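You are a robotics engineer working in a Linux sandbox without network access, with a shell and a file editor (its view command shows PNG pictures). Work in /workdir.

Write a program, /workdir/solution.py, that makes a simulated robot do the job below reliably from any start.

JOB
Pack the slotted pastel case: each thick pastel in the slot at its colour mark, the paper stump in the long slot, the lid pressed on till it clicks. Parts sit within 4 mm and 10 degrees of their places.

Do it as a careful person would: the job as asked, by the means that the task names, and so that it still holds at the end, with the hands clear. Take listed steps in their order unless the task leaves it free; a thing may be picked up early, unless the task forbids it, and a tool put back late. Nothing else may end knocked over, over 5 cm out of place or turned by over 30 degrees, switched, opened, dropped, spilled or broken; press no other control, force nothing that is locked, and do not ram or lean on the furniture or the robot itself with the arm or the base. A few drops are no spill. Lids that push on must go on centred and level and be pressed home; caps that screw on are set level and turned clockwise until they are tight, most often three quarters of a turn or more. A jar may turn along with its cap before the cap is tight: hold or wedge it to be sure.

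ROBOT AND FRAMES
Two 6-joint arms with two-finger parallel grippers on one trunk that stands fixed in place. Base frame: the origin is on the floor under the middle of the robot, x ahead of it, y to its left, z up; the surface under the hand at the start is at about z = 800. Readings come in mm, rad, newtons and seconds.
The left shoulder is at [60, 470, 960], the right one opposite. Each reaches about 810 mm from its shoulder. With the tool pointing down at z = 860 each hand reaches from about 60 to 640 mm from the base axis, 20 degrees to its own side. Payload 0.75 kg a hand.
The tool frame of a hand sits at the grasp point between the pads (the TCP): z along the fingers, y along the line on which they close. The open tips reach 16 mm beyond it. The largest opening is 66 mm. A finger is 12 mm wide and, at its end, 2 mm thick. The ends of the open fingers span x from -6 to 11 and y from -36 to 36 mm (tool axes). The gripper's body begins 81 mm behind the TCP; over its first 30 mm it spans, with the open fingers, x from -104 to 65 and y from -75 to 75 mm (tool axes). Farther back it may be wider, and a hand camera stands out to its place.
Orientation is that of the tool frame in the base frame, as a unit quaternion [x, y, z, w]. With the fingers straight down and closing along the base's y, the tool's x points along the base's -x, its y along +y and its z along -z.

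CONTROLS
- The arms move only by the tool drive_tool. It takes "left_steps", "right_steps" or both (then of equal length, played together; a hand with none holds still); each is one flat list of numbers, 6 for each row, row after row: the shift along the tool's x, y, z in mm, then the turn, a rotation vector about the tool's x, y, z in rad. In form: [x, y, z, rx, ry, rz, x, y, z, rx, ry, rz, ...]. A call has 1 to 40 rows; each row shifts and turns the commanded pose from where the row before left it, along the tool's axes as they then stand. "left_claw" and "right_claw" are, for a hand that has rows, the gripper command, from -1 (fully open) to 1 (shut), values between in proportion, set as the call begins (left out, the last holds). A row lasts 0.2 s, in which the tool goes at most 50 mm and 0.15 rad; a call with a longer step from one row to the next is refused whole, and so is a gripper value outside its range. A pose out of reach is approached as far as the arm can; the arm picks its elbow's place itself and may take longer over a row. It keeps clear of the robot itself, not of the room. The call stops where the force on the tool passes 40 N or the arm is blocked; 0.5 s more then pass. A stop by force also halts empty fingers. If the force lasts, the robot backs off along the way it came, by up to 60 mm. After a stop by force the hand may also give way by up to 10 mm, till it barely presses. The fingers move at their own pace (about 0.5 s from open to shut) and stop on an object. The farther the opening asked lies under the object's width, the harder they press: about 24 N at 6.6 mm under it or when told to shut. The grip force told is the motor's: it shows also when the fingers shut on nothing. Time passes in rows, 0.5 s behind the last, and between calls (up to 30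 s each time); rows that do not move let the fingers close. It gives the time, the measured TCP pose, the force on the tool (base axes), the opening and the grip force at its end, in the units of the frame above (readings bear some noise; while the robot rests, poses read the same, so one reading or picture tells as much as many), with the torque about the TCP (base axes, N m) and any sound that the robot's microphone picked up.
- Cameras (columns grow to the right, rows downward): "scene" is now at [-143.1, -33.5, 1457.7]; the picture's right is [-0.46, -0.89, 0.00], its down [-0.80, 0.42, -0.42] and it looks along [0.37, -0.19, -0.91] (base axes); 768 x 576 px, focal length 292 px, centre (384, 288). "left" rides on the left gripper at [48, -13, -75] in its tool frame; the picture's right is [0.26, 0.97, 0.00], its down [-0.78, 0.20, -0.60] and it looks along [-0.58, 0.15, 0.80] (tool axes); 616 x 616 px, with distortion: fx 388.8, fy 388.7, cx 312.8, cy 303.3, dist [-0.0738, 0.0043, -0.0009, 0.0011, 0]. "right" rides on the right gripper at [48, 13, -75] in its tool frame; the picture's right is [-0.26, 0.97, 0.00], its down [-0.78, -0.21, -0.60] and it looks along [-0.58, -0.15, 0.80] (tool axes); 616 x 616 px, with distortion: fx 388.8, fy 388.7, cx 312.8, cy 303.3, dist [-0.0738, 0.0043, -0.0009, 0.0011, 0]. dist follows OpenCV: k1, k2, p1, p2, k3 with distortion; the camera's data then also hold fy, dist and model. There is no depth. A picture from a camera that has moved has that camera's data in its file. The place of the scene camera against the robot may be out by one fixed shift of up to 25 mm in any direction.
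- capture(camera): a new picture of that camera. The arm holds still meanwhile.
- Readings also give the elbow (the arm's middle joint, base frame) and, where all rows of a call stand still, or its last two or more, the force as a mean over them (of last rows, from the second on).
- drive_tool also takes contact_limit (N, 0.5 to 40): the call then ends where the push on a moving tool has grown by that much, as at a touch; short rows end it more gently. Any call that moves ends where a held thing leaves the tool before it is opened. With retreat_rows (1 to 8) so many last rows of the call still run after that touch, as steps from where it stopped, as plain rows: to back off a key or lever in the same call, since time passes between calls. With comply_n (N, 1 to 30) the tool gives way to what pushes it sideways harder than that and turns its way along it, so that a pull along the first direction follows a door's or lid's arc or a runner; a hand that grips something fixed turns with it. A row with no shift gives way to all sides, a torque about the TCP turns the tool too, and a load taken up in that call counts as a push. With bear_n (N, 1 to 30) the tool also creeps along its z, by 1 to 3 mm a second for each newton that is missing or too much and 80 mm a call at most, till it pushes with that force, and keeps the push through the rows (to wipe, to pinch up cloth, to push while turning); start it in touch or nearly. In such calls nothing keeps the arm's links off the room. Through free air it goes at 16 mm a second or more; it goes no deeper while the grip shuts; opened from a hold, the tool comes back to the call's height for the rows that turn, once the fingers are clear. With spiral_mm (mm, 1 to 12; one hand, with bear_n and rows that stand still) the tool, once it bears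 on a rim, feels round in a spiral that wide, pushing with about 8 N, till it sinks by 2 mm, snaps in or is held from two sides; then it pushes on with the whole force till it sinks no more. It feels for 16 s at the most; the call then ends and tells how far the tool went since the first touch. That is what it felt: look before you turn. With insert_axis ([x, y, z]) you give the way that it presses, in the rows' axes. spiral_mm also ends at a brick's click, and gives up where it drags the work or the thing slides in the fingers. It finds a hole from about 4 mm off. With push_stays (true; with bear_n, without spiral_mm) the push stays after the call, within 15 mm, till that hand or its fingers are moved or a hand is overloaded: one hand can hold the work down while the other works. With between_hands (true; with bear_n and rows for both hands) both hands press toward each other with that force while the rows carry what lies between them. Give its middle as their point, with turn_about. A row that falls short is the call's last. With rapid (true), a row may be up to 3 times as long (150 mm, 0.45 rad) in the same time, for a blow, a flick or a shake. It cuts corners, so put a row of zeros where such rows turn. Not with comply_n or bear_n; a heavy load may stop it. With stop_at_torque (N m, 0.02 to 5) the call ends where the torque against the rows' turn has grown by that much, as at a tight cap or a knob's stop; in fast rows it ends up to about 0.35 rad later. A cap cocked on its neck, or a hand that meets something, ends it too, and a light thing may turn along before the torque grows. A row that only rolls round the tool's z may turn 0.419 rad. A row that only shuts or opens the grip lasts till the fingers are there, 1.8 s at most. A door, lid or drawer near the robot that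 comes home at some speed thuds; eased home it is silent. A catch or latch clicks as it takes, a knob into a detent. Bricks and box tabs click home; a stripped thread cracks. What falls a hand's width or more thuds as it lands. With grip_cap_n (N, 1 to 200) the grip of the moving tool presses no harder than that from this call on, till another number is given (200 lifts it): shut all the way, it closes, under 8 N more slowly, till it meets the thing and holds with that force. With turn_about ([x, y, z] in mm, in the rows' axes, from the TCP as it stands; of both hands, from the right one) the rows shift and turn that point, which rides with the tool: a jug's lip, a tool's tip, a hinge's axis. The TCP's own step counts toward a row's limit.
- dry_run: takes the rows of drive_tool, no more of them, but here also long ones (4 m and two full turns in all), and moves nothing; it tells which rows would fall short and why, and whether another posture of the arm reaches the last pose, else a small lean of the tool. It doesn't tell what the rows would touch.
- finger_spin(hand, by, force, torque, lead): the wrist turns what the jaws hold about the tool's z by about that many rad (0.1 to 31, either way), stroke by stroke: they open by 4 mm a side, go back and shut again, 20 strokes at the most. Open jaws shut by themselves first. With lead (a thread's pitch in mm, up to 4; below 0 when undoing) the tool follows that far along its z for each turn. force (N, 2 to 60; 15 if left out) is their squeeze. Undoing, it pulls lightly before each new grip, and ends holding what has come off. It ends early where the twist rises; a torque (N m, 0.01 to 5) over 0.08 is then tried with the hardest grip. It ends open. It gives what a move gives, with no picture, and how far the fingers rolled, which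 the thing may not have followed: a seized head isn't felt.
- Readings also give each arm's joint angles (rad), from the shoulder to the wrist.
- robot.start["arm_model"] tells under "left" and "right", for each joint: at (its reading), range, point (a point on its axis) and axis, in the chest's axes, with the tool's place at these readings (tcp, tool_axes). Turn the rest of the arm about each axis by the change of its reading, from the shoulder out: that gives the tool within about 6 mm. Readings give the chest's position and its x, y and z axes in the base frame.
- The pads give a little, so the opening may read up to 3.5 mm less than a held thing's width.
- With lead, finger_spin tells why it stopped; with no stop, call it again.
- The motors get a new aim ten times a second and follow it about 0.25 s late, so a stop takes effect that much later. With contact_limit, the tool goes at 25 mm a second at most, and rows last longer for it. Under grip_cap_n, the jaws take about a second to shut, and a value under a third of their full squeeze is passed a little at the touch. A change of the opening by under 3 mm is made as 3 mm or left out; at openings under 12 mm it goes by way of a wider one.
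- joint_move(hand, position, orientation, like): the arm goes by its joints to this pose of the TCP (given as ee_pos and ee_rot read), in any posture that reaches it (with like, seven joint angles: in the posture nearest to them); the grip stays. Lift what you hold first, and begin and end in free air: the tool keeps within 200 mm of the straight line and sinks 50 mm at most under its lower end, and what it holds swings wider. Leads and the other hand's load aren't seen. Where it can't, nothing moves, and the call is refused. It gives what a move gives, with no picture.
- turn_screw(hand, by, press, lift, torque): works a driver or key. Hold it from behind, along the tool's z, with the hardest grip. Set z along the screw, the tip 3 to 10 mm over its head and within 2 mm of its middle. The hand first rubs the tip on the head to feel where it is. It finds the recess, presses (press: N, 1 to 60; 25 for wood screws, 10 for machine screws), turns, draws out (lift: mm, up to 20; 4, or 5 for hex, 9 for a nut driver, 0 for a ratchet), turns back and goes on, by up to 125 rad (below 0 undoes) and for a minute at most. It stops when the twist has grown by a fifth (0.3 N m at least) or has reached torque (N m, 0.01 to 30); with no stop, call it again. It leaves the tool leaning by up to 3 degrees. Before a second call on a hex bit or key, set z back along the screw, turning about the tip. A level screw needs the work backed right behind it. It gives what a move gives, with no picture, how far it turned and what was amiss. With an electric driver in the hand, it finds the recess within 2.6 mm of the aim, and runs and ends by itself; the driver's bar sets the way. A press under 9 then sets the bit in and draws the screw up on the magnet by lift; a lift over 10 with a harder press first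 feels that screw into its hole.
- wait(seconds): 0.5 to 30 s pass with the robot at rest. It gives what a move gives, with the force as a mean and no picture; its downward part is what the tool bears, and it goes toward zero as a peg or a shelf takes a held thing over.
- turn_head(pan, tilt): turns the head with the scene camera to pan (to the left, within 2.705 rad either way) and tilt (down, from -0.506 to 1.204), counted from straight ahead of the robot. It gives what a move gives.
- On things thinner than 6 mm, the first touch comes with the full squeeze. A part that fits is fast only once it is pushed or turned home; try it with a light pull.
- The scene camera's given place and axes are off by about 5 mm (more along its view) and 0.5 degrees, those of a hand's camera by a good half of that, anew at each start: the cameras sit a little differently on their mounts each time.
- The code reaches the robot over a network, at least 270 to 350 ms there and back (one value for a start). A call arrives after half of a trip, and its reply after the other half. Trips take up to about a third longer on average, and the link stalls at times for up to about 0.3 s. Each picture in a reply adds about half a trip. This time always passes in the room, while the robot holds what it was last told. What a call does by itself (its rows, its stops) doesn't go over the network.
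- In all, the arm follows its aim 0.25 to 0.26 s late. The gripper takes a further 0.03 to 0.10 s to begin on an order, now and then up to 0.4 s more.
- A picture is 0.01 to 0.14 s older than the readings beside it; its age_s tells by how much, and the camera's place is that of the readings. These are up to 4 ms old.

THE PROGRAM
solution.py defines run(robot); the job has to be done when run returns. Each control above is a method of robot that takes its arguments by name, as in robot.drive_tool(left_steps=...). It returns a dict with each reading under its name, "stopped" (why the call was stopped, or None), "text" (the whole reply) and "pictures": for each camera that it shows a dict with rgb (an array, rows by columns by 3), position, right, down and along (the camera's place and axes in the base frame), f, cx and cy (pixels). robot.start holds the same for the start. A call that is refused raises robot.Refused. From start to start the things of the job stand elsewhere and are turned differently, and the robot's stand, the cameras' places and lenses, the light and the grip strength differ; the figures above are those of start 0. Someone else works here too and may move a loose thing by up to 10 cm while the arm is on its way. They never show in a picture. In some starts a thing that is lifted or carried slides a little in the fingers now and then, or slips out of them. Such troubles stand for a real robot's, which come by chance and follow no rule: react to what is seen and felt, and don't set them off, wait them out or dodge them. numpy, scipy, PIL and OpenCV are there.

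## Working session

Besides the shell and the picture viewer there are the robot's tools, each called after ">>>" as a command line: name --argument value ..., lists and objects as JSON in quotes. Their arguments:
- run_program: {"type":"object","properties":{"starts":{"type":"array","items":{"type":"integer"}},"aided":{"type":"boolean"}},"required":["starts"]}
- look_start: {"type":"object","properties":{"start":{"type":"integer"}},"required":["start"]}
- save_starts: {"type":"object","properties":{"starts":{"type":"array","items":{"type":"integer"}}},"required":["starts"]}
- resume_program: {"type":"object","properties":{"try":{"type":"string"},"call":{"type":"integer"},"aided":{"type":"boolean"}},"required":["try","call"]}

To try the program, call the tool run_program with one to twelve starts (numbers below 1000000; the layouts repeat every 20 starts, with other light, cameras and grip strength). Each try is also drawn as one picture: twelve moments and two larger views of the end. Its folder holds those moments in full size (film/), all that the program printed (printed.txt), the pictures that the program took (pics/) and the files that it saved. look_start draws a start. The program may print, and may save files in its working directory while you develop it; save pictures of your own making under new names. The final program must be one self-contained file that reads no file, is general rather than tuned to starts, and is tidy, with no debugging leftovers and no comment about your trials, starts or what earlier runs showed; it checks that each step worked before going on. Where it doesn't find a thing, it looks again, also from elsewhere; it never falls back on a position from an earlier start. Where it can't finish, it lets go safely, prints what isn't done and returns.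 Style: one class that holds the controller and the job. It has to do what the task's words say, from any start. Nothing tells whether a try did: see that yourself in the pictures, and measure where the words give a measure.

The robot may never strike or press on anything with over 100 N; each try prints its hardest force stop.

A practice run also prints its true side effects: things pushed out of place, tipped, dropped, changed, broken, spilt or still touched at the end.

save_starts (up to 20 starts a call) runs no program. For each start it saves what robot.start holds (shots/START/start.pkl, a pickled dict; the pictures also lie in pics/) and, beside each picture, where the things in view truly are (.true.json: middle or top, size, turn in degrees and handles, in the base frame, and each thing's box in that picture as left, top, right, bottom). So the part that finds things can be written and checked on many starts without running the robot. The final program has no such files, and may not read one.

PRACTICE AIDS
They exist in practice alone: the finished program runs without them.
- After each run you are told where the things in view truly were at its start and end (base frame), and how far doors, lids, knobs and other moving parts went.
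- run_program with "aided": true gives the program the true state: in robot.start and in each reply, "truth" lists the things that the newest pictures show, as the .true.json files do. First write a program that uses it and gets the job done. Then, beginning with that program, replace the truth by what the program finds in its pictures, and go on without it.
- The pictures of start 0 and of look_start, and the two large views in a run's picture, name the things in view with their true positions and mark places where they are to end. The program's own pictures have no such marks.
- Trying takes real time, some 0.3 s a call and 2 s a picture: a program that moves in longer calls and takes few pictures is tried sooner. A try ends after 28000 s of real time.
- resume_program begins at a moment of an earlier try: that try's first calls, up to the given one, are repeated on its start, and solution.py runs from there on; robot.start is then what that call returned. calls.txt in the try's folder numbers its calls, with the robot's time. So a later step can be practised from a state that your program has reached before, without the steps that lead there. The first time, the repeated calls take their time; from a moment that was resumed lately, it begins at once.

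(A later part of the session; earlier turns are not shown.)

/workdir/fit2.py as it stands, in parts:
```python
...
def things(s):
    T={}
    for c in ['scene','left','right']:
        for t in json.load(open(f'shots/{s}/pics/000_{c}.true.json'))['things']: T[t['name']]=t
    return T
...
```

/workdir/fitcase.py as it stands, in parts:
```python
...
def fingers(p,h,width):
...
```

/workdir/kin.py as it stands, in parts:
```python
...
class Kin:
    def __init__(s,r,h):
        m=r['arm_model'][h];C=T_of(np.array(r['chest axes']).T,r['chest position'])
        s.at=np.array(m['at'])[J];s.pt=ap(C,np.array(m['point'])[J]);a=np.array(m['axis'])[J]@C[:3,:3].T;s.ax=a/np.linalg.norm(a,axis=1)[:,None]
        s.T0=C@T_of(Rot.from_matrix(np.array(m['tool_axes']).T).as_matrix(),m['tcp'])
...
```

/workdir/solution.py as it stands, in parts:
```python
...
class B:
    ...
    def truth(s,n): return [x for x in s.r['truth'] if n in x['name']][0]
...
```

View /workdir/pics/a.png

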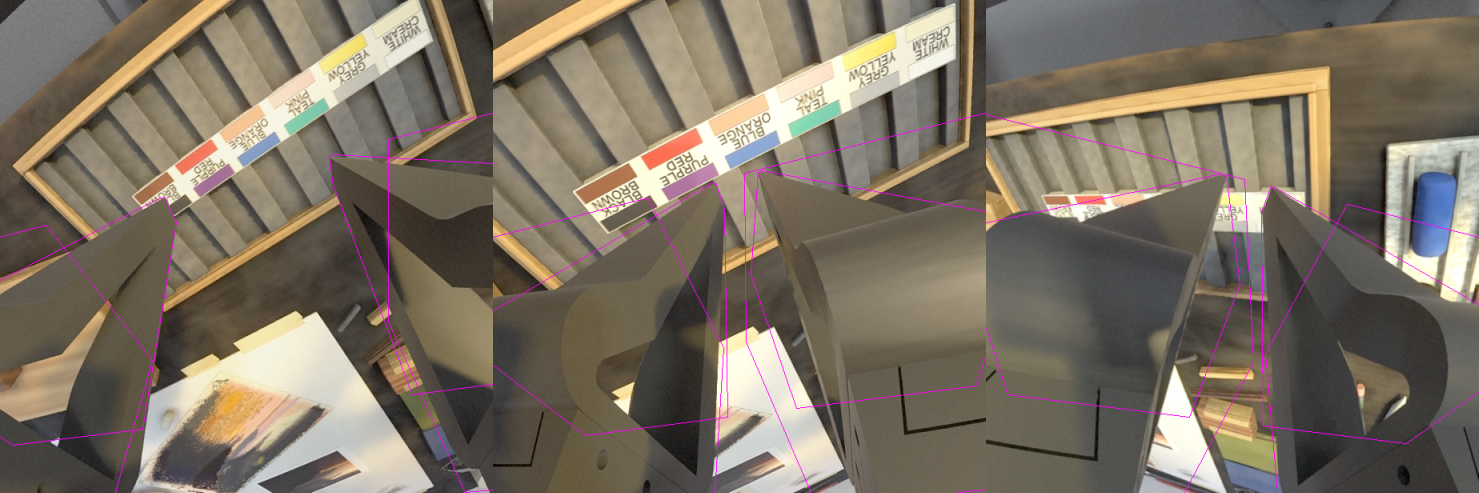

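```bash
cd /workdir; df -h . | tail -1; mkdir -p src; cat > src/a_geometry.py <<'E'
"""Pack the slotted pastel case: twelve pastels, the paper stump, then the lid.

The arms' readings are off by degrees, so each hand calibrates itself: edge models of the case,
the board, the lid and the fingers are fitted to its pictures, and a Kalman filter keeps the joint
offsets, the camera mounts and the places of these things.  Pastels and the stump ("rods") are found
by their outlines and told apart by their colours.  Lengths are in mm, angles in rad.
"""
from itertools import product
from types import SimpleNamespace

import cv2
import numpy as np
from scipy.optimize import linear_sum_assignment
from scipy.spatial.transform import Rotation

HANDS = ("left", "right")
SIDE = {"left": 1, "right": -1}
OTHER = {"left": "right", "right": "left"}
X, Y, Z = np.eye(3)

# The robot.
JOINTS = [0, 1, 3, 4, 5, 6]
FRICTION = np.array([3.5, 12.0, 8.0, 4.0, 5.5, 4.0]) / 1000   # each joint's dead band
FINGERS_DOWN = np.diag([-1.0, 1.0, -1.0])
FULL_OPENING = 66.0
TIP = np.array([3.1, 0.0, 17.0])       # middle between the finger ends, in the tool frame
TIP_HALF_WIDTH, TIP_THICKNESS = 4.9, 1.5
WIDENING, THICKENING = 0.21, 0.425     # growth of a finger per mm back from its end
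MAX_STRETCH = 596.0                    # shoulder to wrist

# The things, each in its own frame: x along its long side, z up from the table.
TABLE_Z = 800.0
CASE_HALF, CASE_INNER = (137.0, 75.5), (128.3, 66.5)
SHOULDER_Z, LIP_Z, FOAM_Z, LABEL_Z = 12.1, 21.0, 11.6, 13.1
LABEL_X, LABEL_HALF = (-123.8, 88.0), 14.1
MARK_HALF, MARK_Y = 14.55, (5.8, 13.3)
SLOT_X, SLOT_Y, LONG_SLOT_X, SEAT_Z = 36.0 * np.arange(-3, 3), 40.3, 108.0, 13.0
BOARD_HALF, BOARD_Z, RIB_Z = (140.0, 75.0), 6.0, 10.0
GROOVE_X = np.array([-119.5, -78.0, -39.0, 0.0, 39.0, 78.0, 117.0])
LID_Z, HANDLE_HALF, HANDLE_Z = 20.0, (35.0, 7.0), 43.0
PASTEL_HALF, STUMP_HALF, RADIUS = 23.3, 64.0, 8.2

# The colour marks as printed on the case's label, row by row from its pale end.
MARKS = {1: ("white", "grey", "teal", "blue", "purple", "black"),
         -1: ("cream", "yellow", "pink", "orange", "red", "brown")}
STUMP = "stump"

# Where each unknown stands in the filter's state.
STATE = {"left": np.arange(0, 12), "right": np.arange(12, 24), "case": np.arange(24, 27),
         "board": np.arange(27, 30), "lid": np.arange(30, 33), "table": np.arange(33, 34)}
ARM_SPREAD = [0.015, 0.015, 0.015, 0.03, 0.03, 0.08, 2.5, 2.5, 3.5, 0.003, 0.003, 0.003]
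ARM_DRIFT = [0.0003] * 6 + [0.0] * 6
PLAY = [0.35] * 3 + [0.002] * 3        # what the offsets leave unexplained in one picture


# ---------------------------------------------------------------- geometry

def turn(vector):
    return cv2.Rodrigues(np.asarray(vector, float))[0]


def turn_vector(rotation):
    return Rotation.from_matrix(rotation).as_rotvec()


def unit(vectors):
    return vectors / np.maximum(np.linalg.norm(vectors, axis=-1, keepdims=True), 1e-9)


def pose(rotation, position):
    result = np.eye(4)
    result[:3, :3], result[:3, 3] = rotation, position
    return result


def invert(frame):
    return pose(frame[:3, :3].T, -frame[:3, :3].T @ frame[:3, 3])


def apply(frame, points):
    return np.asarray(points, float) @ frame[:3, :3].T + frame[:3, 3]


def shifted(frame, shift):
    return pose(frame[:3, :3], frame[:3, 3] + shift)


def twist(six):
    return pose(turn(six[3:]), six[:3])


def untwist(frame):
    return np.r_[frame[:3, 3], turn_vector(frame[:3, :3])]


def pose_error(goal, actual):
    """Shift and turn, in base axes, that lead from one pose to another."""
    return np.r_[goal[:3, 3] - actual[:3, 3], turn_vector(goal[:3, :3] @ actual[:3, :3].T)]


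def heading(axis):
    return np.arctan2(axis[1], axis[0])


def frame_along(axis):
    """Axes with x along the given one and y level."""
    across = unit(np.cross(Z, axis))
    return np.c_[axis, across, np.cross(axis, across)]


def grip_axes(axis, pitch=0.0, roll=0.0):
    """Tool axes that close across an axis; the fingers lean along it by pitch, round it by roll."""
    return frame_along(axis) @ turn(roll * X) @ turn(-pitch * Y) @ FINGERS_DOWN


def claw(opening):
    return float(np.clip(1 - 2 * opening / FULL_OPENING, -1, 1))


# ---------------------------------------------------------------- pictures

def camera_pose(picture):
    axes = np.array([picture["right"], picture["down"], picture["along"]], float).T
    return pose(Rotation.from_matrix(axes).as_matrix(), picture["position"])


def project(picture, points):
    """Pixels of points given in the camera's frame."""
    depth = np.maximum(points[..., 2], 1.0)
    x, y = points[..., 0] / depth, points[..., 1] / depth
    k1, k2, p1, p2, _ = picture.get("dist", [0] * 5)
    r2 = np.minimum(x * x + y * y, 2.5)
    gain = 1 + k1 * r2 + k2 * r2 * r2
    column = picture["f"] * (x * gain + 2 * p1 * x * y + p2 * (r2 + 2 * x * x)) + picture["cx"]
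    row = picture.get("fy", picture["f"]) * (y * gain + p1 * (r2 + 2 * y * y) + 2 * p2 * x * y)
    return np.stack([column, row + picture["cy"]], -1)


def sample(image, pixels):
    """Bilinear values of an image at an array of pixels with two leading dimensions."""
    return cv2.remap(image, np.clip(pixels, -9, 9999).astype(np.float32), None, cv2.INTER_LINEAR)


def make_view(picture, camera, hand=None):
    """A picture with what the fits need: smoothed colours, edge channels, a map of unhidden pixels."""
    rgb = cv2.GaussianBlur(picture["rgb"].astype(np.float32), (0, 0), 0.7)
    channels = np.dstack([rgb[..., 0] - 0.7 * rgb[..., 2], rgb.mean(2), rgb.min(2)])
    clear = np.pad(np.ones(np.subtract(rgb.shape[:2], 6), np.float32), 3)
    return SimpleNamespace(picture=picture, camera=camera, hand=hand, rgb=rgb, channels=channels, clear=clear)


def hide(view, points, margin=5):
    """Mark as hidden what lies behind the hull of points given in the camera's frame."""
    hull = cv2.convexHull(project(view.picture, points).astype(np.int32))
    cv2.fillConvexPoly(view.clear, hull, 0)
    cv2.polylines(view.clear, [hull], True, 0, 2 * margin)


def finger_points(side, opening, backs):
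    """Corners of a finger's cross-sections at some distances from its end, in the tool frame."""
    return TIP + np.array([[end * (TIP_HALF_WIDTH + WIDENING * back),
                            side * (opening / 2 + outer * (TIP_THICKNESS + THICKENING * back)), -back]
                           for back, end, outer in product(backs, (-1, 1), (0, 1))])


def carriage_points(side, opening):
    return np.array([[x, side * (opening / 2 + y), z] for x, y, z in product((-12, 25), (4, 70), (-30, -55))])


def top_view(view, frame, height, half, scale):
    """The plane at a height in a frame, seen from above (columns along x, rows along y), and what shows of it."""
    xs, ys = (np.arange(-h, h + scale / 2, scale) for h in half)
    points = apply(invert(view.camera) @ frame, np.dstack([*np.meshgrid(xs, ys), np.full((len(ys), len(xs)), height)]))
    pixels = project(view.picture, points)
    blur = 0.4 * scale * view.picture["f"] / abs(view.camera[2, 3] - frame[2, 3])
    rgb = cv2.GaussianBlur(view.rgb, (0, 0), blur) if blur > 0.9 else view.rgb
    return sample(rgb, pixels), ((sample(view.clear, pixels) > 0.99) & (points[..., 2] > 1)).astype(np.float32)


# ---------------------------------------------------------------- edge models

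WOOD, BRIGHT, WHITE = range(3)


def edge_model(segments):
    """Points along segments (start, end, direction from light to dark, channel, spacing)."""
    parts = []
    for start, end, darker, channel, spacing in segments:
        start, run = np.asarray(start, float), np.subtract(end, start)
        count = max(1, round(np.linalg.norm(run) / spacing))
        points = start + np.outer((np.arange(count) + 0.5) / count, run)
        parts.append(np.c_[points, np.tile(np.r_[unit(run), darker, channel], (count, 1))])
    table = np.vstack(parts)
    return SimpleNamespace(points=table[:, :3], along=table[:, 3:6], darker=table[:, 6:9], channel=table[:, 9].astype(int))


def box_outline(eye, half, foot, top, channel, spacing=5.0, inward=False):
    """A box's outline from an eye: the foot of the sides that face it, the top of the others."""
    segments = []
    for (axis, run), side in product(((0, 1), (1, 0)), (-1, 1)):
        outward = side * np.eye(3)[axis]
        middle = outward * half[axis] + Z * (foot if side * eye[axis] > half[axis] else top)
        reach = np.eye(3)[run] * (half[run] - 3)
        segments.append((middle - reach, middle + reach, -outward if inward else outward, channel, spacing))
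    return segments


def case_edges(eye):
    segments = box_outline(eye, CASE_HALF, 0, SHOULDER_Z, WOOD)
    label = LABEL_Z * Z
    for x, side in product(SLOT_X[:5] + 18, (-1, 1)):
        rib = label + [x, side * LABEL_HALF, 0]
        segments.append((rib - 4 * X, rib + 4 * X, side * Y, BRIGHT, 2))
    for x, side, half in ((LABEL_X[0], -1, 11), (LABEL_X[1], 1, 3)):
        segments.append((label + [x, -half, 0], label + [x, half, 0], side * X, BRIGHT, 2))
    for column, row in ((2, 1), (3, 1), (4, 1), (5, 1), (3, -1), (4, -1), (5, -1)):
        mark = label + SLOT_X[column] * X
        segments.append((mark + [-12, row * MARK_Y[0], 0], mark + [12, row * MARK_Y[0], 0], row * Y, WHITE, 4))
        for side in (-1, 1) if column < 5 else (-1,):
            end = mark + side * MARK_HALF * X
            segments.append((end + 7 * row * Y, end + 12 * row * Y, -side * X, WHITE, 1.25))
    return edge_model(segments)


def board_edges(eye):
    return edge_model(box_outline(eye, BOARD_HALF, 0, BOARD_Z, BRIGHT))


def lid_edges(eye):
    return edge_model(box_outline(eye, CASE_HALF, 0, LID_Z - 0.5, WOOD)
                      + box_outline(eye, HANDLE_HALF, LID_Z, HANDLE_Z - 1, BRIGHT, 3, inward=True))


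def finger_edges(_):
    segments = []
    for side in (-1, 1):
        end = TIP + side * FULL_OPENING / 2 * Y
        segments.append((end - 4 * X, end + 4 * X, -Z, BRIGHT, 1.3))
        far, near = end - TIP_HALF_WIDTH * X, end + [TIP_HALF_WIDTH, side * TIP_THICKNESS, 0]
        for corner, run, darker in ((far, np.array([-WIDENING, 0, -1]), X),
                                    (near, np.array([WIDENING, side * THICKENING, -1]), -X - side * Y)):
            segments.append((corner + 2 * run, corner + 30 * run, darker, BRIGHT, 2))
    return edge_model(segments)


EDGES = {"case": case_edges, "board": board_edges, "lid": lid_edges}


def find_edges(view, camera, model, reach, clear):
    """Look across each model point for its edge: which points show, their pixels, normals and offsets."""
    local = invert(camera)
    points = apply(local, model.points)
    pixels = project(view.picture, points)
    shown = np.flatnonzero((points[:, 2] > 10) & (sample(clear, pixels[None])[0] > 0.99))
    if not len(shown):
        return shown, pixels[:0], pixels[:0], np.zeros(0), np.zeros(0, bool)
    points, pixels = points[shown], pixels[shown]
    along, darker = (project(view.picture, points + 0.1 * direction[shown] @ local[:3, :3].T) - pixels
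                     for direction in (model.along, model.darker))
    along = unit(along)
    normal = along[:, ::-1] * [-1, 1]
    normal *= np.where((darker * normal).sum(1) < 0, -1, 1)[:, None]
    steps = np.arange(-reach - 1, reach + 1.1, 0.5)
    line = pixels[:, None] + steps[:, None] * normal[:, None]
    profile = sum(sample(view.channels, line + side * along[:, None]) for side in (-1, 0, 1)) / 3
    rows = np.arange(len(shown))
    profile = profile[rows, :, model.channel[shown]]
    fall = (profile[:, :-2] - profile[:, 2:]) * np.exp(-0.25 * (steps[1:-1] / reach) ** 2)
    fall *= sample(clear, line)[:, 1:-1] > 0.99
    peak = np.clip(fall.argmax(1), 1, fall.shape[1] - 2)
    before, best, after = (fall[rows, peak + k] for k in (-1, 0, 1))
    offset = steps[1:-1][peak] + 0.25 * np.clip((before - after) / np.minimum(before - 2 * best + after, -1e-6), -2, 2)
    return shown, pixels, normal, offset, best > 4


def fit_edges(view, edges_of, camera_of, prior, spread, reaches, start=None, clear=None):
    """Fit the unknowns that place the camera in a model's frame, from their prior and its covariance."""
    value, weight = np.array(prior if start is None else start, float), np.linalg.inv(spread)
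    probes = np.diag(np.minimum(0.1 * np.sqrt(np.diag(spread)), 1e-3))
    for reach in reaches:
        camera = camera_of(value)
        model = edges_of(camera[:3, 3])
        shown, pixels, normal, offset, found = find_edges(view, camera, model, reach, view.clear if clear is None else clear)
        slopes = np.stack([((project(view.picture, apply(invert(camera_of(value + probe)), model.points[shown])) - pixels)
                            * normal).sum(1) / probe.sum() for probe in probes], 1)
        step = np.zeros(len(value))
        for scale in np.array([0.5, 0.3, 0.2, 0.15, 0.15]) * reach:
            trust = found / (1 + ((offset - slopes @ step) / max(scale, 0.5)) ** 2) / max(1.0, reach / 4) ** 2
            information = weight + slopes.T @ (slopes * trust[:, None])
            step = np.linalg.solve(information, slopes.T @ (offset * trust) + weight @ (prior - value))
        value = value + step
    agree = found & (abs(offset - slopes @ step) < 1.3)
    lengthwise = abs(model.along[shown, 0]) > 0.7
    shares = [agree[group].mean() for group in (lengthwise, ~lengthwise) if group.sum() >= 10]
    return SimpleNamespace(value=value, spread=np.linalg.inv(information), shown=len(shown), count=int(agree.sum()),
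                           share=min(shares, default=0.0), both_ways=len(shares) == 2,
                           surprise=float((value - prior) @ weight @ (value - prior)))


def plan_of(name, scale):
    """A rough picture of a thing on the dark table, from above, and the area that counts."""
    xs = np.arange(-180, 180 + scale / 2, scale)
    x, y = np.meshgrid(xs, xs)

    def inside(half, middle=(0, 0)):
        return (abs(x - middle[0]) < half[0]) & (abs(y - middle[1]) < half[1])

    plan = np.zeros((*x.shape, 3), np.float32) + np.float32([45, 38, 30])
    plan[inside(CASE_HALF)] = (225, 215, 180) if name == "board" else (215, 155, 85)
    if name == "lid":
        plan[inside(HANDLE_HALF)] = (105, 65, 45)
    if name == "case":
        plan[inside(CASE_INNER)] = (100, 95, 78)
        plan[inside((np.ptp(LABEL_X) / 2, LABEL_HALF), (np.mean(LABEL_X), 0))] = (240, 232, 210)
        plan[inside((54, LABEL_HALF), (36, 0)) & (abs(y) > MARK_Y[0])] = (140, 105, 110)
    return cv2.GaussianBlur(plan, (0, 0), 0.7), inside(np.add(CASE_HALF, 14)).astype(np.float32)


def match_plan(view, name, middle, half, count=3, scale=4.0):
    """Best places (score, x, y, yaw) of a thing in a view, by correlation with its plan."""
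    image, seen = top_view(view, pose(np.eye(3), middle), 12.0, np.add(half, 180), scale)
    image = cv2.GaussianBlur(image, (0, 0), 0.7) * seen[..., None] / 255
    plan, area = plan_of(name, scale)
    planes, squares, centre = cv2.split(image), (image * image).sum(2), (len(area) - 1) / 2

    def correlate(picture, pattern):
        return cv2.matchTemplate(picture, pattern, cv2.TM_CCORR)

    places = []
    for yaw in np.radians(np.arange(-180, 180 if name == "case" else 0, 6)):
        spin = cv2.getRotationMatrix2D((centre, centre), -np.degrees(yaw), 1)
        mask = cv2.warpAffine(area, spin, area.shape)
        pattern = cv2.warpAffine(plan / 255, spin, area.shape)
        total = np.maximum(correlate(seen, mask), 1)
        both = correlate(image, pattern * mask[..., None])
        own, theirs = correlate(squares, mask), correlate(seen, (pattern * pattern).sum(2) * mask)
        for plane, colour in zip(planes, cv2.split(pattern)):
            a, b = correlate(plane, mask), correlate(seen, colour * mask)
            both, own, theirs = both - a * b / total, own - a * a / total, theirs - b * b / total
        score = both / np.sqrt(np.maximum(own, 0.003 * total) * np.maximum(theirs, 0.003 * total))
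        score *= np.minimum(1, total / area.sum() / 0.7) ** 0.5
        row, column = np.unravel_index(score.argmax(), score.shape)
        places.append((float(score[row, column]), *(middle[:2] - half + scale * np.array([column, row])), yaw))
    best = []
    for place in sorted(places, reverse=True):
        if all(np.hypot(*np.subtract(place[1:3], kept[1:3])) > 25 or np.cos(place[3] - kept[3]) < 0.95 for kept in best):
            best.append(place)
    return best[:count]

E
cat > src/c_control.py <<'E'

# ---------------------------------------------------------------- the controller and the job

class PastelPacker:
    """Drives both arms, keeps track of what the cameras have seen, and packs the case."""

    def __init__(self, robot):
        self.robot = robot
        self.reading = dict(robot.start)
        self.arms = {hand: self.describe_arm(hand) for hand in HANDS}
        self.state = np.zeros(34)
        self.state[STATE["table"]] = TABLE_Z
        self.spread = np.diag(np.square(ARM_SPREAD * 2 + [20, 20, 0.2] * 3 + [2.0]))
        self.rods = []
        self.lid_in_hand = None

    # ------------------------------------------------------------ the arms' geometry

    def describe_arm(self, hand):
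        start, model = self.robot.start, self.robot.start["arm_model"][hand]
        chest = pose(np.array(start["chest axes"]).T, start["chest position"])
        tool = chest @ pose(Rotation.from_matrix(np.array(model["tool_axes"]).T).as_matrix(), model["tcp"])
        points = apply(chest, np.array(model["point"])[JOINTS])
        return SimpleNamespace(
            at=np.array(model["at"])[JOINTS], limits=np.array(model["range"])[JOINTS], points=points, tool=tool,
            axes=unit(np.array(model["axis"])[JOINTS] @ chest[:3, :3].T), wrist=apply(invert(tool), points[4]),
            mount=invert(self.read_pose(hand)) @ camera_pose(start["pictures"][hand]),
            command=self.read_pose(hand), lead=np.array([-FRICTION, FRICTION]), holds=None)

    def read_pose(self, hand):
        return pose(Rotation.from_quat(self.reading[hand + "_ee_rot"]).as_matrix(), self.reading[hand + "_ee_pos"])

    def forward(self, hand, joints, slopes=False):
        """The tool's pose at these joint angles, and its Jacobian if asked for."""
        arm, frame, columns = self.arms[hand], np.eye(4), []
        for point, axis, angle in zip(arm.points, arm.axes, joints - arm.at):
            if slopes:
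                columns.append((apply(frame, point), frame[:3, :3] @ axis))
            rotation = turn(axis * angle)
            frame = frame @ pose(rotation, point - rotation @ point)
        frame = frame @ arm.tool
        if not slopes:
            return frame
        points, axes = np.array(columns).transpose(1, 0, 2)
        return frame, np.c_[np.cross(axes, frame[:3, 3] - points), axes].T

    def inverse(self, hand, goal, joints):
        """Joint angles near the given ones that put the tool at a pose, or as near as they can."""
        joints, scale = np.array(joints, float), np.array([1, 1, 1, 200, 200, 200])
        for _ in range(30):
            frame, slopes = self.forward(hand, joints, slopes=True)
            error, slopes = pose_error(goal, frame) * scale, slopes * scale[:, None]
            if abs(error).max() < 0.02:
                break
            step = np.linalg.solve(slopes.T @ slopes + 20 * np.eye(6), slopes.T @ error)
            joints += step * min(1, 0.4 / abs(step).max())
            joints[2] = max(joints[2], 0.4)
        return joints

    def joints(self, hand, read=None):
        """The motors' angles, worked out from the read pose, which is told more finely than they are."""
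        told = np.array(self.reading[hand + "_joint angles"])[JOINTS]
        return self.inverse(hand, self.read_pose(hand) if read is None else read, told)

    def offsets(self, hand):
        return self.state[STATE[hand]][:6]

    def tool(self, hand):
        """Where the tool truly is."""
        return self.forward(hand, self.joints(hand) + self.offsets(hand))

    def mount(self, hand, errors=None):
        """The camera's true pose in the tool frame."""
        errors, nominal = self.state[STATE[hand]] if errors is None else errors, self.arms[hand].mount
        return pose(nominal[:3, :3] @ turn(errors[9:12]), nominal[:3, 3] + errors[6:9])

    def stretch(self, hand, tool):
        arm = self.arms[hand]
        return np.linalg.norm(apply(tool, arm.wrist) - arm.points[1])

    def frame(self, name):
        x, y, yaw = self.state[STATE[name]]
        return pose(turn(yaw * Z), [x, y, self.table])

    @property
    def table(self):
        return self.state[STATE["table"]][0]

    def opening(self, hand):
        return self.reading[hand + "_width"]

    # ------------------------------------------------------------ moving

    def drive(self, hand, commands, opening=None, **options):
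        """Send the hand through commanded poses; returns why it was stopped, if it was."""
        arm = self.arms[hand]
        for first in range(0, len(commands), 40):
            chain = [arm.command] + commands[first:first + 40]
            arguments = {hand + "_steps": [float(v) for a, b in zip(chain, chain[1:]) for v in untwist(invert(a) @ b)]}
            if opening is not None:
                arguments[hand + "_claw"] = claw(opening)
            self.reading.update(self.robot.drive_tool(**arguments, **options))
            arm.command = chain[-1]
            if self.reading["stopped"]:
                arm.command = self.read_pose(hand)
                return self.reading["stopped"]
        return None

    def route(self, hand, goals, speed):
        """Motor angles, row by row, along straight lines through true poses, easing in and out."""
        joints = self.joints(hand) + self.offsets(hand)
        here, rows = self.forward(hand, joints), [joints]
        for goal in goals:
            error = pose_error(goal, here)
            count = int(np.ceil(max(np.linalg.norm(error[:3]) / speed, np.linalg.norm(error[3:]) / 0.09, 0.1)))
            for part in np.arange(1, count + 1) / count:
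                part -= 0.3 * np.sin(2 * np.pi * part) / (2 * np.pi)
                between = pose(turn(part * error[3:]) @ here[:3, :3], here[:3, 3] + part * error[:3])
                rows.append(self.inverse(hand, between, rows[-1]))
            here = goal
        return np.array(rows) - self.offsets(hand)

    def move(self, hand, *goals, opening=None, speed=28.0, free=True, **options):
        """Move through true poses.  Each joint's command leads by its dead band, then comes back to rest."""
        arm, rows = self.arms[hand], self.route(hand, goals, speed)
        rest, band = arm.lead.mean(0), (arm.lead[1] - arm.lead[0]) / 2
        way, commands = np.zeros(6), []
        for before, row in zip(rows, rows[1:]):
            way = np.clip(way + (row - before) / 0.0012, -1, 1)
            commands.append(self.forward(hand, row + rest + way * band))
        commands += [commands[-1], self.forward(hand, rows[-1] + rest)]
        stopped = self.drive(hand, commands, opening, **options)
        if free and not stopped:
            short = np.clip(rows[-1] - self.joints(hand), -0.004, 0.004)
            arm.lead += 0.35 * short * np.array([way < -0.99, way > 0.99])
            arm.lead = np.clip(arm.lead, [-2.2 * FRICTION, -0.2 * FRICTION], [0.2 * FRICTION, 2.2 * FRICTION])
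        return stopped

    def settle(self, hand, goal, within=0.8, tries=4, **options):
        """Correct the hand till it is at a true pose; returns the distance left."""
        for attempt in range(tries + 1):
            error = pose_error(goal, self.tool(hand))
            if attempt == tries or (np.linalg.norm(error[:3]) < within and np.linalg.norm(error[3:]) < 0.015):
                return np.linalg.norm(error[:3])
            self.move(hand, goal, **options)

    def set_fingers(self, hand, opening, **options):
        self.drive(hand, [self.arms[hand].command] * 3, opening, **options)

    # ------------------------------------------------------------ looking and calibrating

    def look(self, hand, *names):
        """Take a picture with a hand's camera and fit the named things to it."""
        picture = self.robot.capture(camera=hand)["pictures"][hand]
        view = make_view(picture, None, hand)
        view.joints = self.joints(hand, camera_pose(picture) @ invert(self.arms[hand].mount))
        view.opening, view.fits = self.opening(hand), {}
        self.spread[STATE[hand], STATE[hand]] += np.square(ARM_DRIFT)
        self.hide_hand(view)
        self.place_camera(view)
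        for name in names:
            self.track(view, name)
        return view

    def place_camera(self, view, play=np.zeros(6)):
        view.tool = self.forward(view.hand, view.joints + self.offsets(view.hand)) @ twist(play)
        view.camera = view.tool @ self.mount(view.hand)

    def hide_hand(self, view):
        local = invert(self.mount(view.hand))
        for side in (-1, 1):
            hide(view, apply(local, finger_points(side, view.opening, (0, 20, 40, 60))))
            hide(view, apply(local, carriage_points(side, view.opening)))

    def absorb(self, index, value, spread):
        """Take a new estimate of some unknowns into the filter."""
        block = np.ix_(index, index)
        gain = self.spread[:, index] @ np.linalg.inv(self.spread[block])
        self.state += gain @ (value - self.state[index])
        self.spread += gain @ (spread - self.spread[block]) @ gain.T
        self.spread = (self.spread + self.spread.T) / 2

    def fit_thing(self, view, name, place=None, doubt=(0.2, 0.2, 0.001)):
        """Fit a thing to a view, either near its known place or afresh near a given one."""
        index = np.r_[STATE[view.hand], STATE[name], STATE["table"]]
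        prior, spread = np.r_[self.state[index], np.zeros(6)], np.diag(np.r_[np.zeros(16), np.square(PLAY)])
        spread[:16, :16] = self.spread[np.ix_(index, index)]
        if place is not None:
            prior[12:15], spread[12:15], spread[:, 12:15] = place, 0, 0
        spread[12:15, 12:15] += np.diag(np.square(doubt))

        def camera_of(value):
            thing = pose(turn(value[14] * Z), [value[12], value[13], value[15]])
            tool = self.forward(view.hand, view.joints + value[:6]) @ twist(value[16:])
            return invert(thing) @ tool @ self.mount(view.hand, value)

        vague = place is not None or spread[5, 5] > 0.02 ** 2
        fit = fit_edges(view, EDGES[name], camera_of, prior, spread, (24, 16, 10, 6, 4, 3) if vague else (10, 5, 3))
        fit.index, fit.prior_spread, fit.afresh = index, spread[:16, :16], place is not None
        fit.good = fit.count >= 20 and fit.share > 0.55 and fit.surprise < 60
        return fit

    def accept(self, view, name, fit):
        if fit.afresh:
            self.spread[STATE[name]], self.spread[:, STATE[name]] = 0, 0
        self.spread[np.ix_(fit.index, fit.index)] = fit.prior_spread
        self.absorb(fit.index, fit.value[:16], fit.spread[:16, :16])
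        self.place_camera(view, fit.value[16:])
        view.fits[name] = fit

    def track(self, view, name):
        """Fit a thing where it was, else nearby, else search the view for it.  Tells whether it was found."""
        fit = self.fit_thing(view, name)
        if fit.shown < 25:
            return False
        if not fit.good:
            fit = self.fit_thing(view, name, self.state[STATE[name]], (5, 5, 0.04))
        if not (fit.good and (fit.both_ways or not fit.afresh)):
            return self.search(view, name)
        self.accept(view, name, fit)
        return True

    def search(self, view, name):
        fits = [self.fit_thing(view, name, place[1:], (8, 8, 0.08))
                for place in match_plan(view, name, self.frame(name)[:3, 3], (120, 120))]
        fits = [fit for fit in fits if fit.good and fit.both_ways and fit.count >= 70]
        if fits:
            self.accept(view, name, max(fits, key=lambda fit: fit.count * fit.share))
        return bool(fits)

    def fit_fingers(self, view):
        """Find the camera's place on the hand from the outline of the open fingers."""
        index, everywhere = STATE[view.hand], np.ones_like(view.clear)
        prior, spread = self.state[index], self.spread[np.ix_(index, index)]
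        starts = [prior + np.r_[np.zeros(6), shift, np.zeros(3)] for shift in np.r_[[np.zeros(3)], 3 * np.eye(3), -3 * np.eye(3)]]
        fits = [fit_edges(view, finger_edges, lambda value: self.mount(view.hand, value), prior, spread,
                          (14, 8, 4, 2), start, everywhere) for start in starts]
        fit = max(fits, key=lambda fit: fit.count)
        if fit.count < 35 or fit.surprise > 25:
            return False
        self.absorb(index, fit.value, fit.spread)
        return True

    def viewpoint(self, hand, target, distance, pitch=-0.35, yaw=0.0, roll=0.0, ahead=-0.22):
        """A tool pose whose camera sees a point above the fingers; it leans outward as the reach demands."""
        arm, mount = self.arms[hand], self.mount(hand)
        outward = unit((target - arm.points[1]) * [1, 1, 0])
        for lean in np.arange(0, 1.2, 0.05):
            axes = turn(lean * np.cross(outward, Z)) @ grip_axes(turn(yaw * Z) @ X, pitch, roll)
            tool = pose(axes, target - axes @ apply(mount, distance * unit(np.array([0, ahead, 1]))))
            if self.stretch(hand, tool) < MAX_STRETCH - 15:
                break
        return tool

    def parking(self, hand):
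        return pose(FINGERS_DOWN, [320, 330 * SIDE[hand], self.table + 160])

    def travel(self, hand, goal, height=70.0, **options):
        """Go to a pose by a way that keeps the tool at least so high over the table."""
        floor, here = self.table + height, self.tool(hand)
        if np.linalg.norm((goal - here)[:2, 3]) < 25:
            return self.move(hand, goal, **options)
        above = [shifted(end, (floor - end[2, 3]) * Z) for end in (here, goal) if end[2, 3] < floor - 3]
        return self.move(hand, *above, goal, **options)

    def park(self, hand):
        if np.linalg.norm((self.parking(hand) - self.tool(hand))[:3, 3]) > 20:
            self.travel(hand, self.parking(hand))

    def overview(self, name):
        """Rough places of a thing from the scene camera."""
        picture = self.robot.capture(camera="scene")["pictures"]["scene"]
        view = make_view(picture, camera_pose(picture))
        return match_plan(view, name, np.array([440.0, 0.0, self.table]), (240, 700))

    def locate(self, hand, name):
        """Find a thing with a hand's camera, from several sides, led by the scene camera."""
        for _, *place in self.overview(name):
            self.state[STATE[name]] = place
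            for distance, pitch, yaw in ((300, -0.3, 0.0), (330, -0.1, 0.3), (260, -0.4, -0.3)):
                self.travel(hand, self.viewpoint(hand, self.frame(name)[:3, 3], distance, pitch, yaw), opening=FULL_OPENING)
                view = self.look(hand)
                if self.search(view, name):
                    return view
        raise RuntimeError(f"the {name} was not found")

    def calibrate(self, hand, name, backdrop):
        """Learn a hand's errors: its fingers against a light backdrop, then a thing from several sides."""
        for shift in ([0, 45], [0, -45], [25, 0], [-25, 0]):
            target = apply(self.frame(backdrop), [*shift, 10])
            self.travel(hand, self.viewpoint(hand, target, 190, pitch=-0.1, ahead=-0.17), opening=FULL_OPENING)
            if self.fit_fingers(self.look(hand, backdrop)):
                break
        else:
            raise RuntimeError(f"the {hand} fingers were not seen clearly")
        for distance, pitch, yaw, roll in ((230, 0.15, 0.4, 0.0), (220, -0.3, -0.3, -0.4), (200, -0.1, 0.1, -0.2)):
            self.travel(hand, self.viewpoint(hand, self.frame(name)[:3, 3], distance, pitch, yaw * SIDE[hand], roll * SIDE[hand]))
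            self.look(hand, "case", *{name} - {"case"})
E
cat > src/y_dev.py <<'E'

# ======== development only
import pickle, time, traceback
np.set_printoptions(suppress=True, linewidth=200, precision=1)
class Dev(PastelPacker):
    def __init__(s, robot):
        s.log=[]; s.npic=0; s.truth={}; s.t0=time.process_time()
        cap=robot.capture; drv=robot.drive_tool
        class R:
            start=robot.start; Refused=robot.Refused
            def capture(_, camera):
                r=cap(camera=camera); s.npic+=1; s.note_truth(r); return r
            def drive_tool(_, **k):
                r=drv(**k); s.note_truth(r)
                extra={a:b for a,b in r.items() if not a.startswith(('left','right','chest','head')) and a not in('text','clock','stopped','truth','pictures')}
                if r['stopped'] or extra: print('   !!',r['clock'],r['stopped'],extra)
                return r
            def __getattr__(_, n): return getattr(robot,n)
        s.note_truth(robot.start)
        super().__init__(R())
    def note_truth(s,r):
        for t in r.get('truth',[]): s.truth[t['name']]=t
    def tr(s,n): return [t for k,t in s.truth.items() if {'case':'slotted','lid':'lid'}.get(n,n) in k][0]
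    def look(s,hand,*names):
        v=super().look(hand,*names); v.n=s.npic
        s.log.append(dict(n=s.npic,hand=hand,camera=v.camera,tool=v.tool,joints=v.joints,opening=v.opening,state=s.state.copy(),spread=s.spread.copy(),truth=dict(s.truth),clock=s.reading['clock'],names=names,fits=list(v.fits),holds={h:s.arms[h].holds and dict(vars(s.arms[h].holds)) for h in HANDS},tools={h:s.tool(h) for h in HANDS}))
        if VERBOSE or set(names[:1])-set(v.fits): print(f'  pic{s.npic} {hand}',{n:(v.fits[n].count,v.fits[n].shown,round(float(v.fits[n].share),2),round(v.fits[n].surprise),'A' if v.fits[n].afresh else '') if n in v.fits else None for n in names})
        return v
    def accept(s,view,name,fit):
        old=s.state[STATE[name]].copy(); super().accept(view,name,fit)
        if fit.afresh: print('  afresh',name,view.hand,'pic',s.npic,(s.state[STATE[name]]-old)*[1,1,57.3],fit.count,fit.shown,round(fit.share,2))
    def save(s): pickle.dump((s.log,{k:v for k,v in s.robot.start.items() if k!='pictures'}),open('log.pkl','wb')); print('cpu',round(time.process_time()-s.t0),'pics',s.npic)
VERBOSE=True
E
cat > src/z_test.py <<'E'
def run(robot):
    p=Dev(robot)
    try:
        for h in HANDS: p.park(h)
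        p.locate('right','case'); p.locate('right','lid'); p.calibrate('right','case','lid')
        p.park('right'); p.locate('left','board'); p.calibrate('left','board','board')
        for h in HANDS: print(h,p.offsets(h)*1000,p.state[STATE[h]][6:9],'sd',np.sqrt(np.diag(p.spread))[STATE[h]][:6]*1000)
        for n in('case','board','lid'): print(n,p.state[STATE[n]]*[1,1,57.3],p.tr(n)['centre'],p.tr(n)['yaw'],p.table)
        rg=np.random.default_rng(0)
        for h,n in(('left','board'),('right','case')):
            for k in range(5):
                g=p.viewpoint(h,apply(p.frame(n),[rg.uniform(-100,100),rg.uniform(-50,50),10]),160,0,ahead=-.3)
                p.travel(h,g); E=[pose_error(g,p.tool(h))[:3]]
                for i in range(3): p.move(h,g); E.append(pose_error(g,p.tool(h))[:3])
                g=shifted(g,-20*Z); p.move(h,g,speed=10); E.append(pose_error(g,p.tool(h))[:3])
                print(h,round(p.stretch(h,g)),*E); p.look(h,n)
            print(p.arms[h].lead*1000); p.park(h)
        print(robot.dry_run(right_steps=[0.]*6)['text'])
    except Exception: traceback.print_exc(file=__import__('sys').stdout)
    p.save()
E
cat > build.sh <<'E'
cat src/a_*.py src/b_*.py src/c_*.py src/d_*.py src/e_*.py src/y_dev.py ${1:-src/z_test.py} > solution.py 2>/dev/null; python3 -c "import solution"
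E
sh build.sh; python3 - <<'E'
import solution as S,pickle,json,numpy as np,time
t=time.time()
for s in range(20):
    d=pickle.load(open(f'shots/{s}/start.pkl','rb'));p=d['pictures']['scene'];v=S.make_view(p,S.camera_pose(p))
    T={x['name']:x for x in json.load(open(f'shots/{s}/pics/000_scene.true.json'))['things']};o=[]
    for n,k in(('case','slotted pastel case'),('board','ribbed sorting board'),('lid','pastel case lid')):
        P=S.match_plan(v,n,np.array([440.,0,800]),(240,700));tt=T.get(k,{'centre':[0,0],'yaw':0})
        o.append(n+' '+' '.join(f"[{a[0]:.2f} {a[1]-tt['centre'][0]:.0f} {a[2]-tt['centre'][1]:.0f} {(np.degrees(a[3])-tt['yaw']+180)%360-180:.0f}]" for a in P[:2]))
    print(s,*o)
print(time.time()-t)
E
```

```text
/dev/vda        252G  1.8G   80G   3% /
0 case [0.78 -8 -9 0] [0.62 -8 -9 -180] board [0.78 189 -769 6] [0.76 -15 511 -84] lid [0.79 1 -13 3] [0.74 -3 1131 -93]
1 case [0.75 -3 16 0] [0.65 -7 16 -180] board [0.78 189 -746 9] [0.78 1 -626 21] lid [0.82 -4 19 -178] [0.71 180 -101 170]
2 case [0.82 2 3 3] [0.65 -6 47 -177] board [0.80 219 -758 -7] [0.60 23 510 -97] lid [0.83 6 6 2] [0.59 26 1146 -88]
3 case [0.60 -23 -19 -3] [0.59 -59 309 -165] board [0.79 -32 -26 1] [0.64 72 502 -59] lid [0.74 -47 616 23] [0.66 -15 -20 5]
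4 case [0.82 18 -7 1] [0.66 2 781 -77] board [0.81 2 -9 1] [0.79 234 -761 7] lid [0.77 20 -12 4] [0.75 -28 624 -8]
5 case [0.83 -12 2 -1] [0.67 -16 2 179] board [0.81 187 -767 0] [0.65 123 565 -48] lid [0.74 -15 4 0] [0.73 153 -112 6]
6 case [0.83 -9 3 -1] [0.66 -9 3 179] board [0.80 552 -588 -90] [0.73 380 -460 -96] lid [0.77 -9 3 0] [0.67 -29 1139 -84]
7 case [0.76 -11 -7 -2] [0.61 -63 313 172] board [0.79 15 -645 6] [0.73 -13 -13 0] lid [0.84 -9 -7 179] [0.46 71 229 89]
8 case [0.82 -3 11 -2] [0.69 -3 15 178] board [0.69 584 356 -84] [0.59 352 -380 -108] lid [0.64 -33 638 19] [0.62 219 730 13]
9 case [0.60 -6 11 -3] [0.58 -46 343 177] board [0.77 -7 2 -2] [0.64 -271 -762 40] lid [0.73 -40 650 -2] [0.62 -8 14 -8]
10 case [0.83 21 10 1] [0.67 21 10 -179] board [0.72 43 -639 8] [0.56 267 109 20] lid [0.77 26 11 3] [0.46 26 7 -21]
11 case [0.71 -8 -11 2] [0.62 -8 -11 -178] board [0.79 -17 -16 0] [0.55 -217 344 -24] lid [0.79 -2 -12 0] [0.49 -86 628 -12]
12 case [0.86 14 2 0] [0.65 14 2 -180] board [0.77 38 -627 6] [0.73 2 -3 0] lid [0.82 17 5 2] [0.49 201 753 14]
13 case [0.76 6 9 -3] [0.63 10 13 177] board [0.76 58 -613 6] [0.75 242 -729 0] lid [0.81 16 15 -2] [0.57 192 -101 -14]
14 case [0.77 21 -1 -2] [0.70 21 -1 178] board [0.73 45 -614 -8] [0.70 9 538 -92] lid [0.77 22 -6 -180] [0.67 -14 1146 96]
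15 case [0.80 -12 10 -2] [0.61 -12 6 178] board [0.77 -55 -632 0] [0.68 197 88 -6] lid [0.81 -10 14 179] [0.47 230 198 -121]
16 case [0.56 -42 336 173] [0.55 -42 336 -7] board [0.69 -17 9 -2] [0.61 -273 313 -38] lid [0.64 -59 648 2] [0.54 -315 952 -34]
17 case [0.83 8 2 2] [0.63 8 2 -178] board [0.79 226 -749 5] [0.74 2 -1 -1] lid [0.79 15 0 3] [0.71 -41 616 -3]
18 case [0.74 -1 22 -3] [0.59 -13 354 -171] board [0.79 7 -619 -12] [0.75 -5 17 0] lid [0.83 5 21 2] [0.72 -7 657 14]
19 case [0.81 -6 -5 -1] [0.66 -2 39 179] board [0.78 -44 -654 -7] [0.66 -20 482 -97] lid [0.82 2 -3 -1] [0.64 22 1133 -91]
31.96407914161682
```

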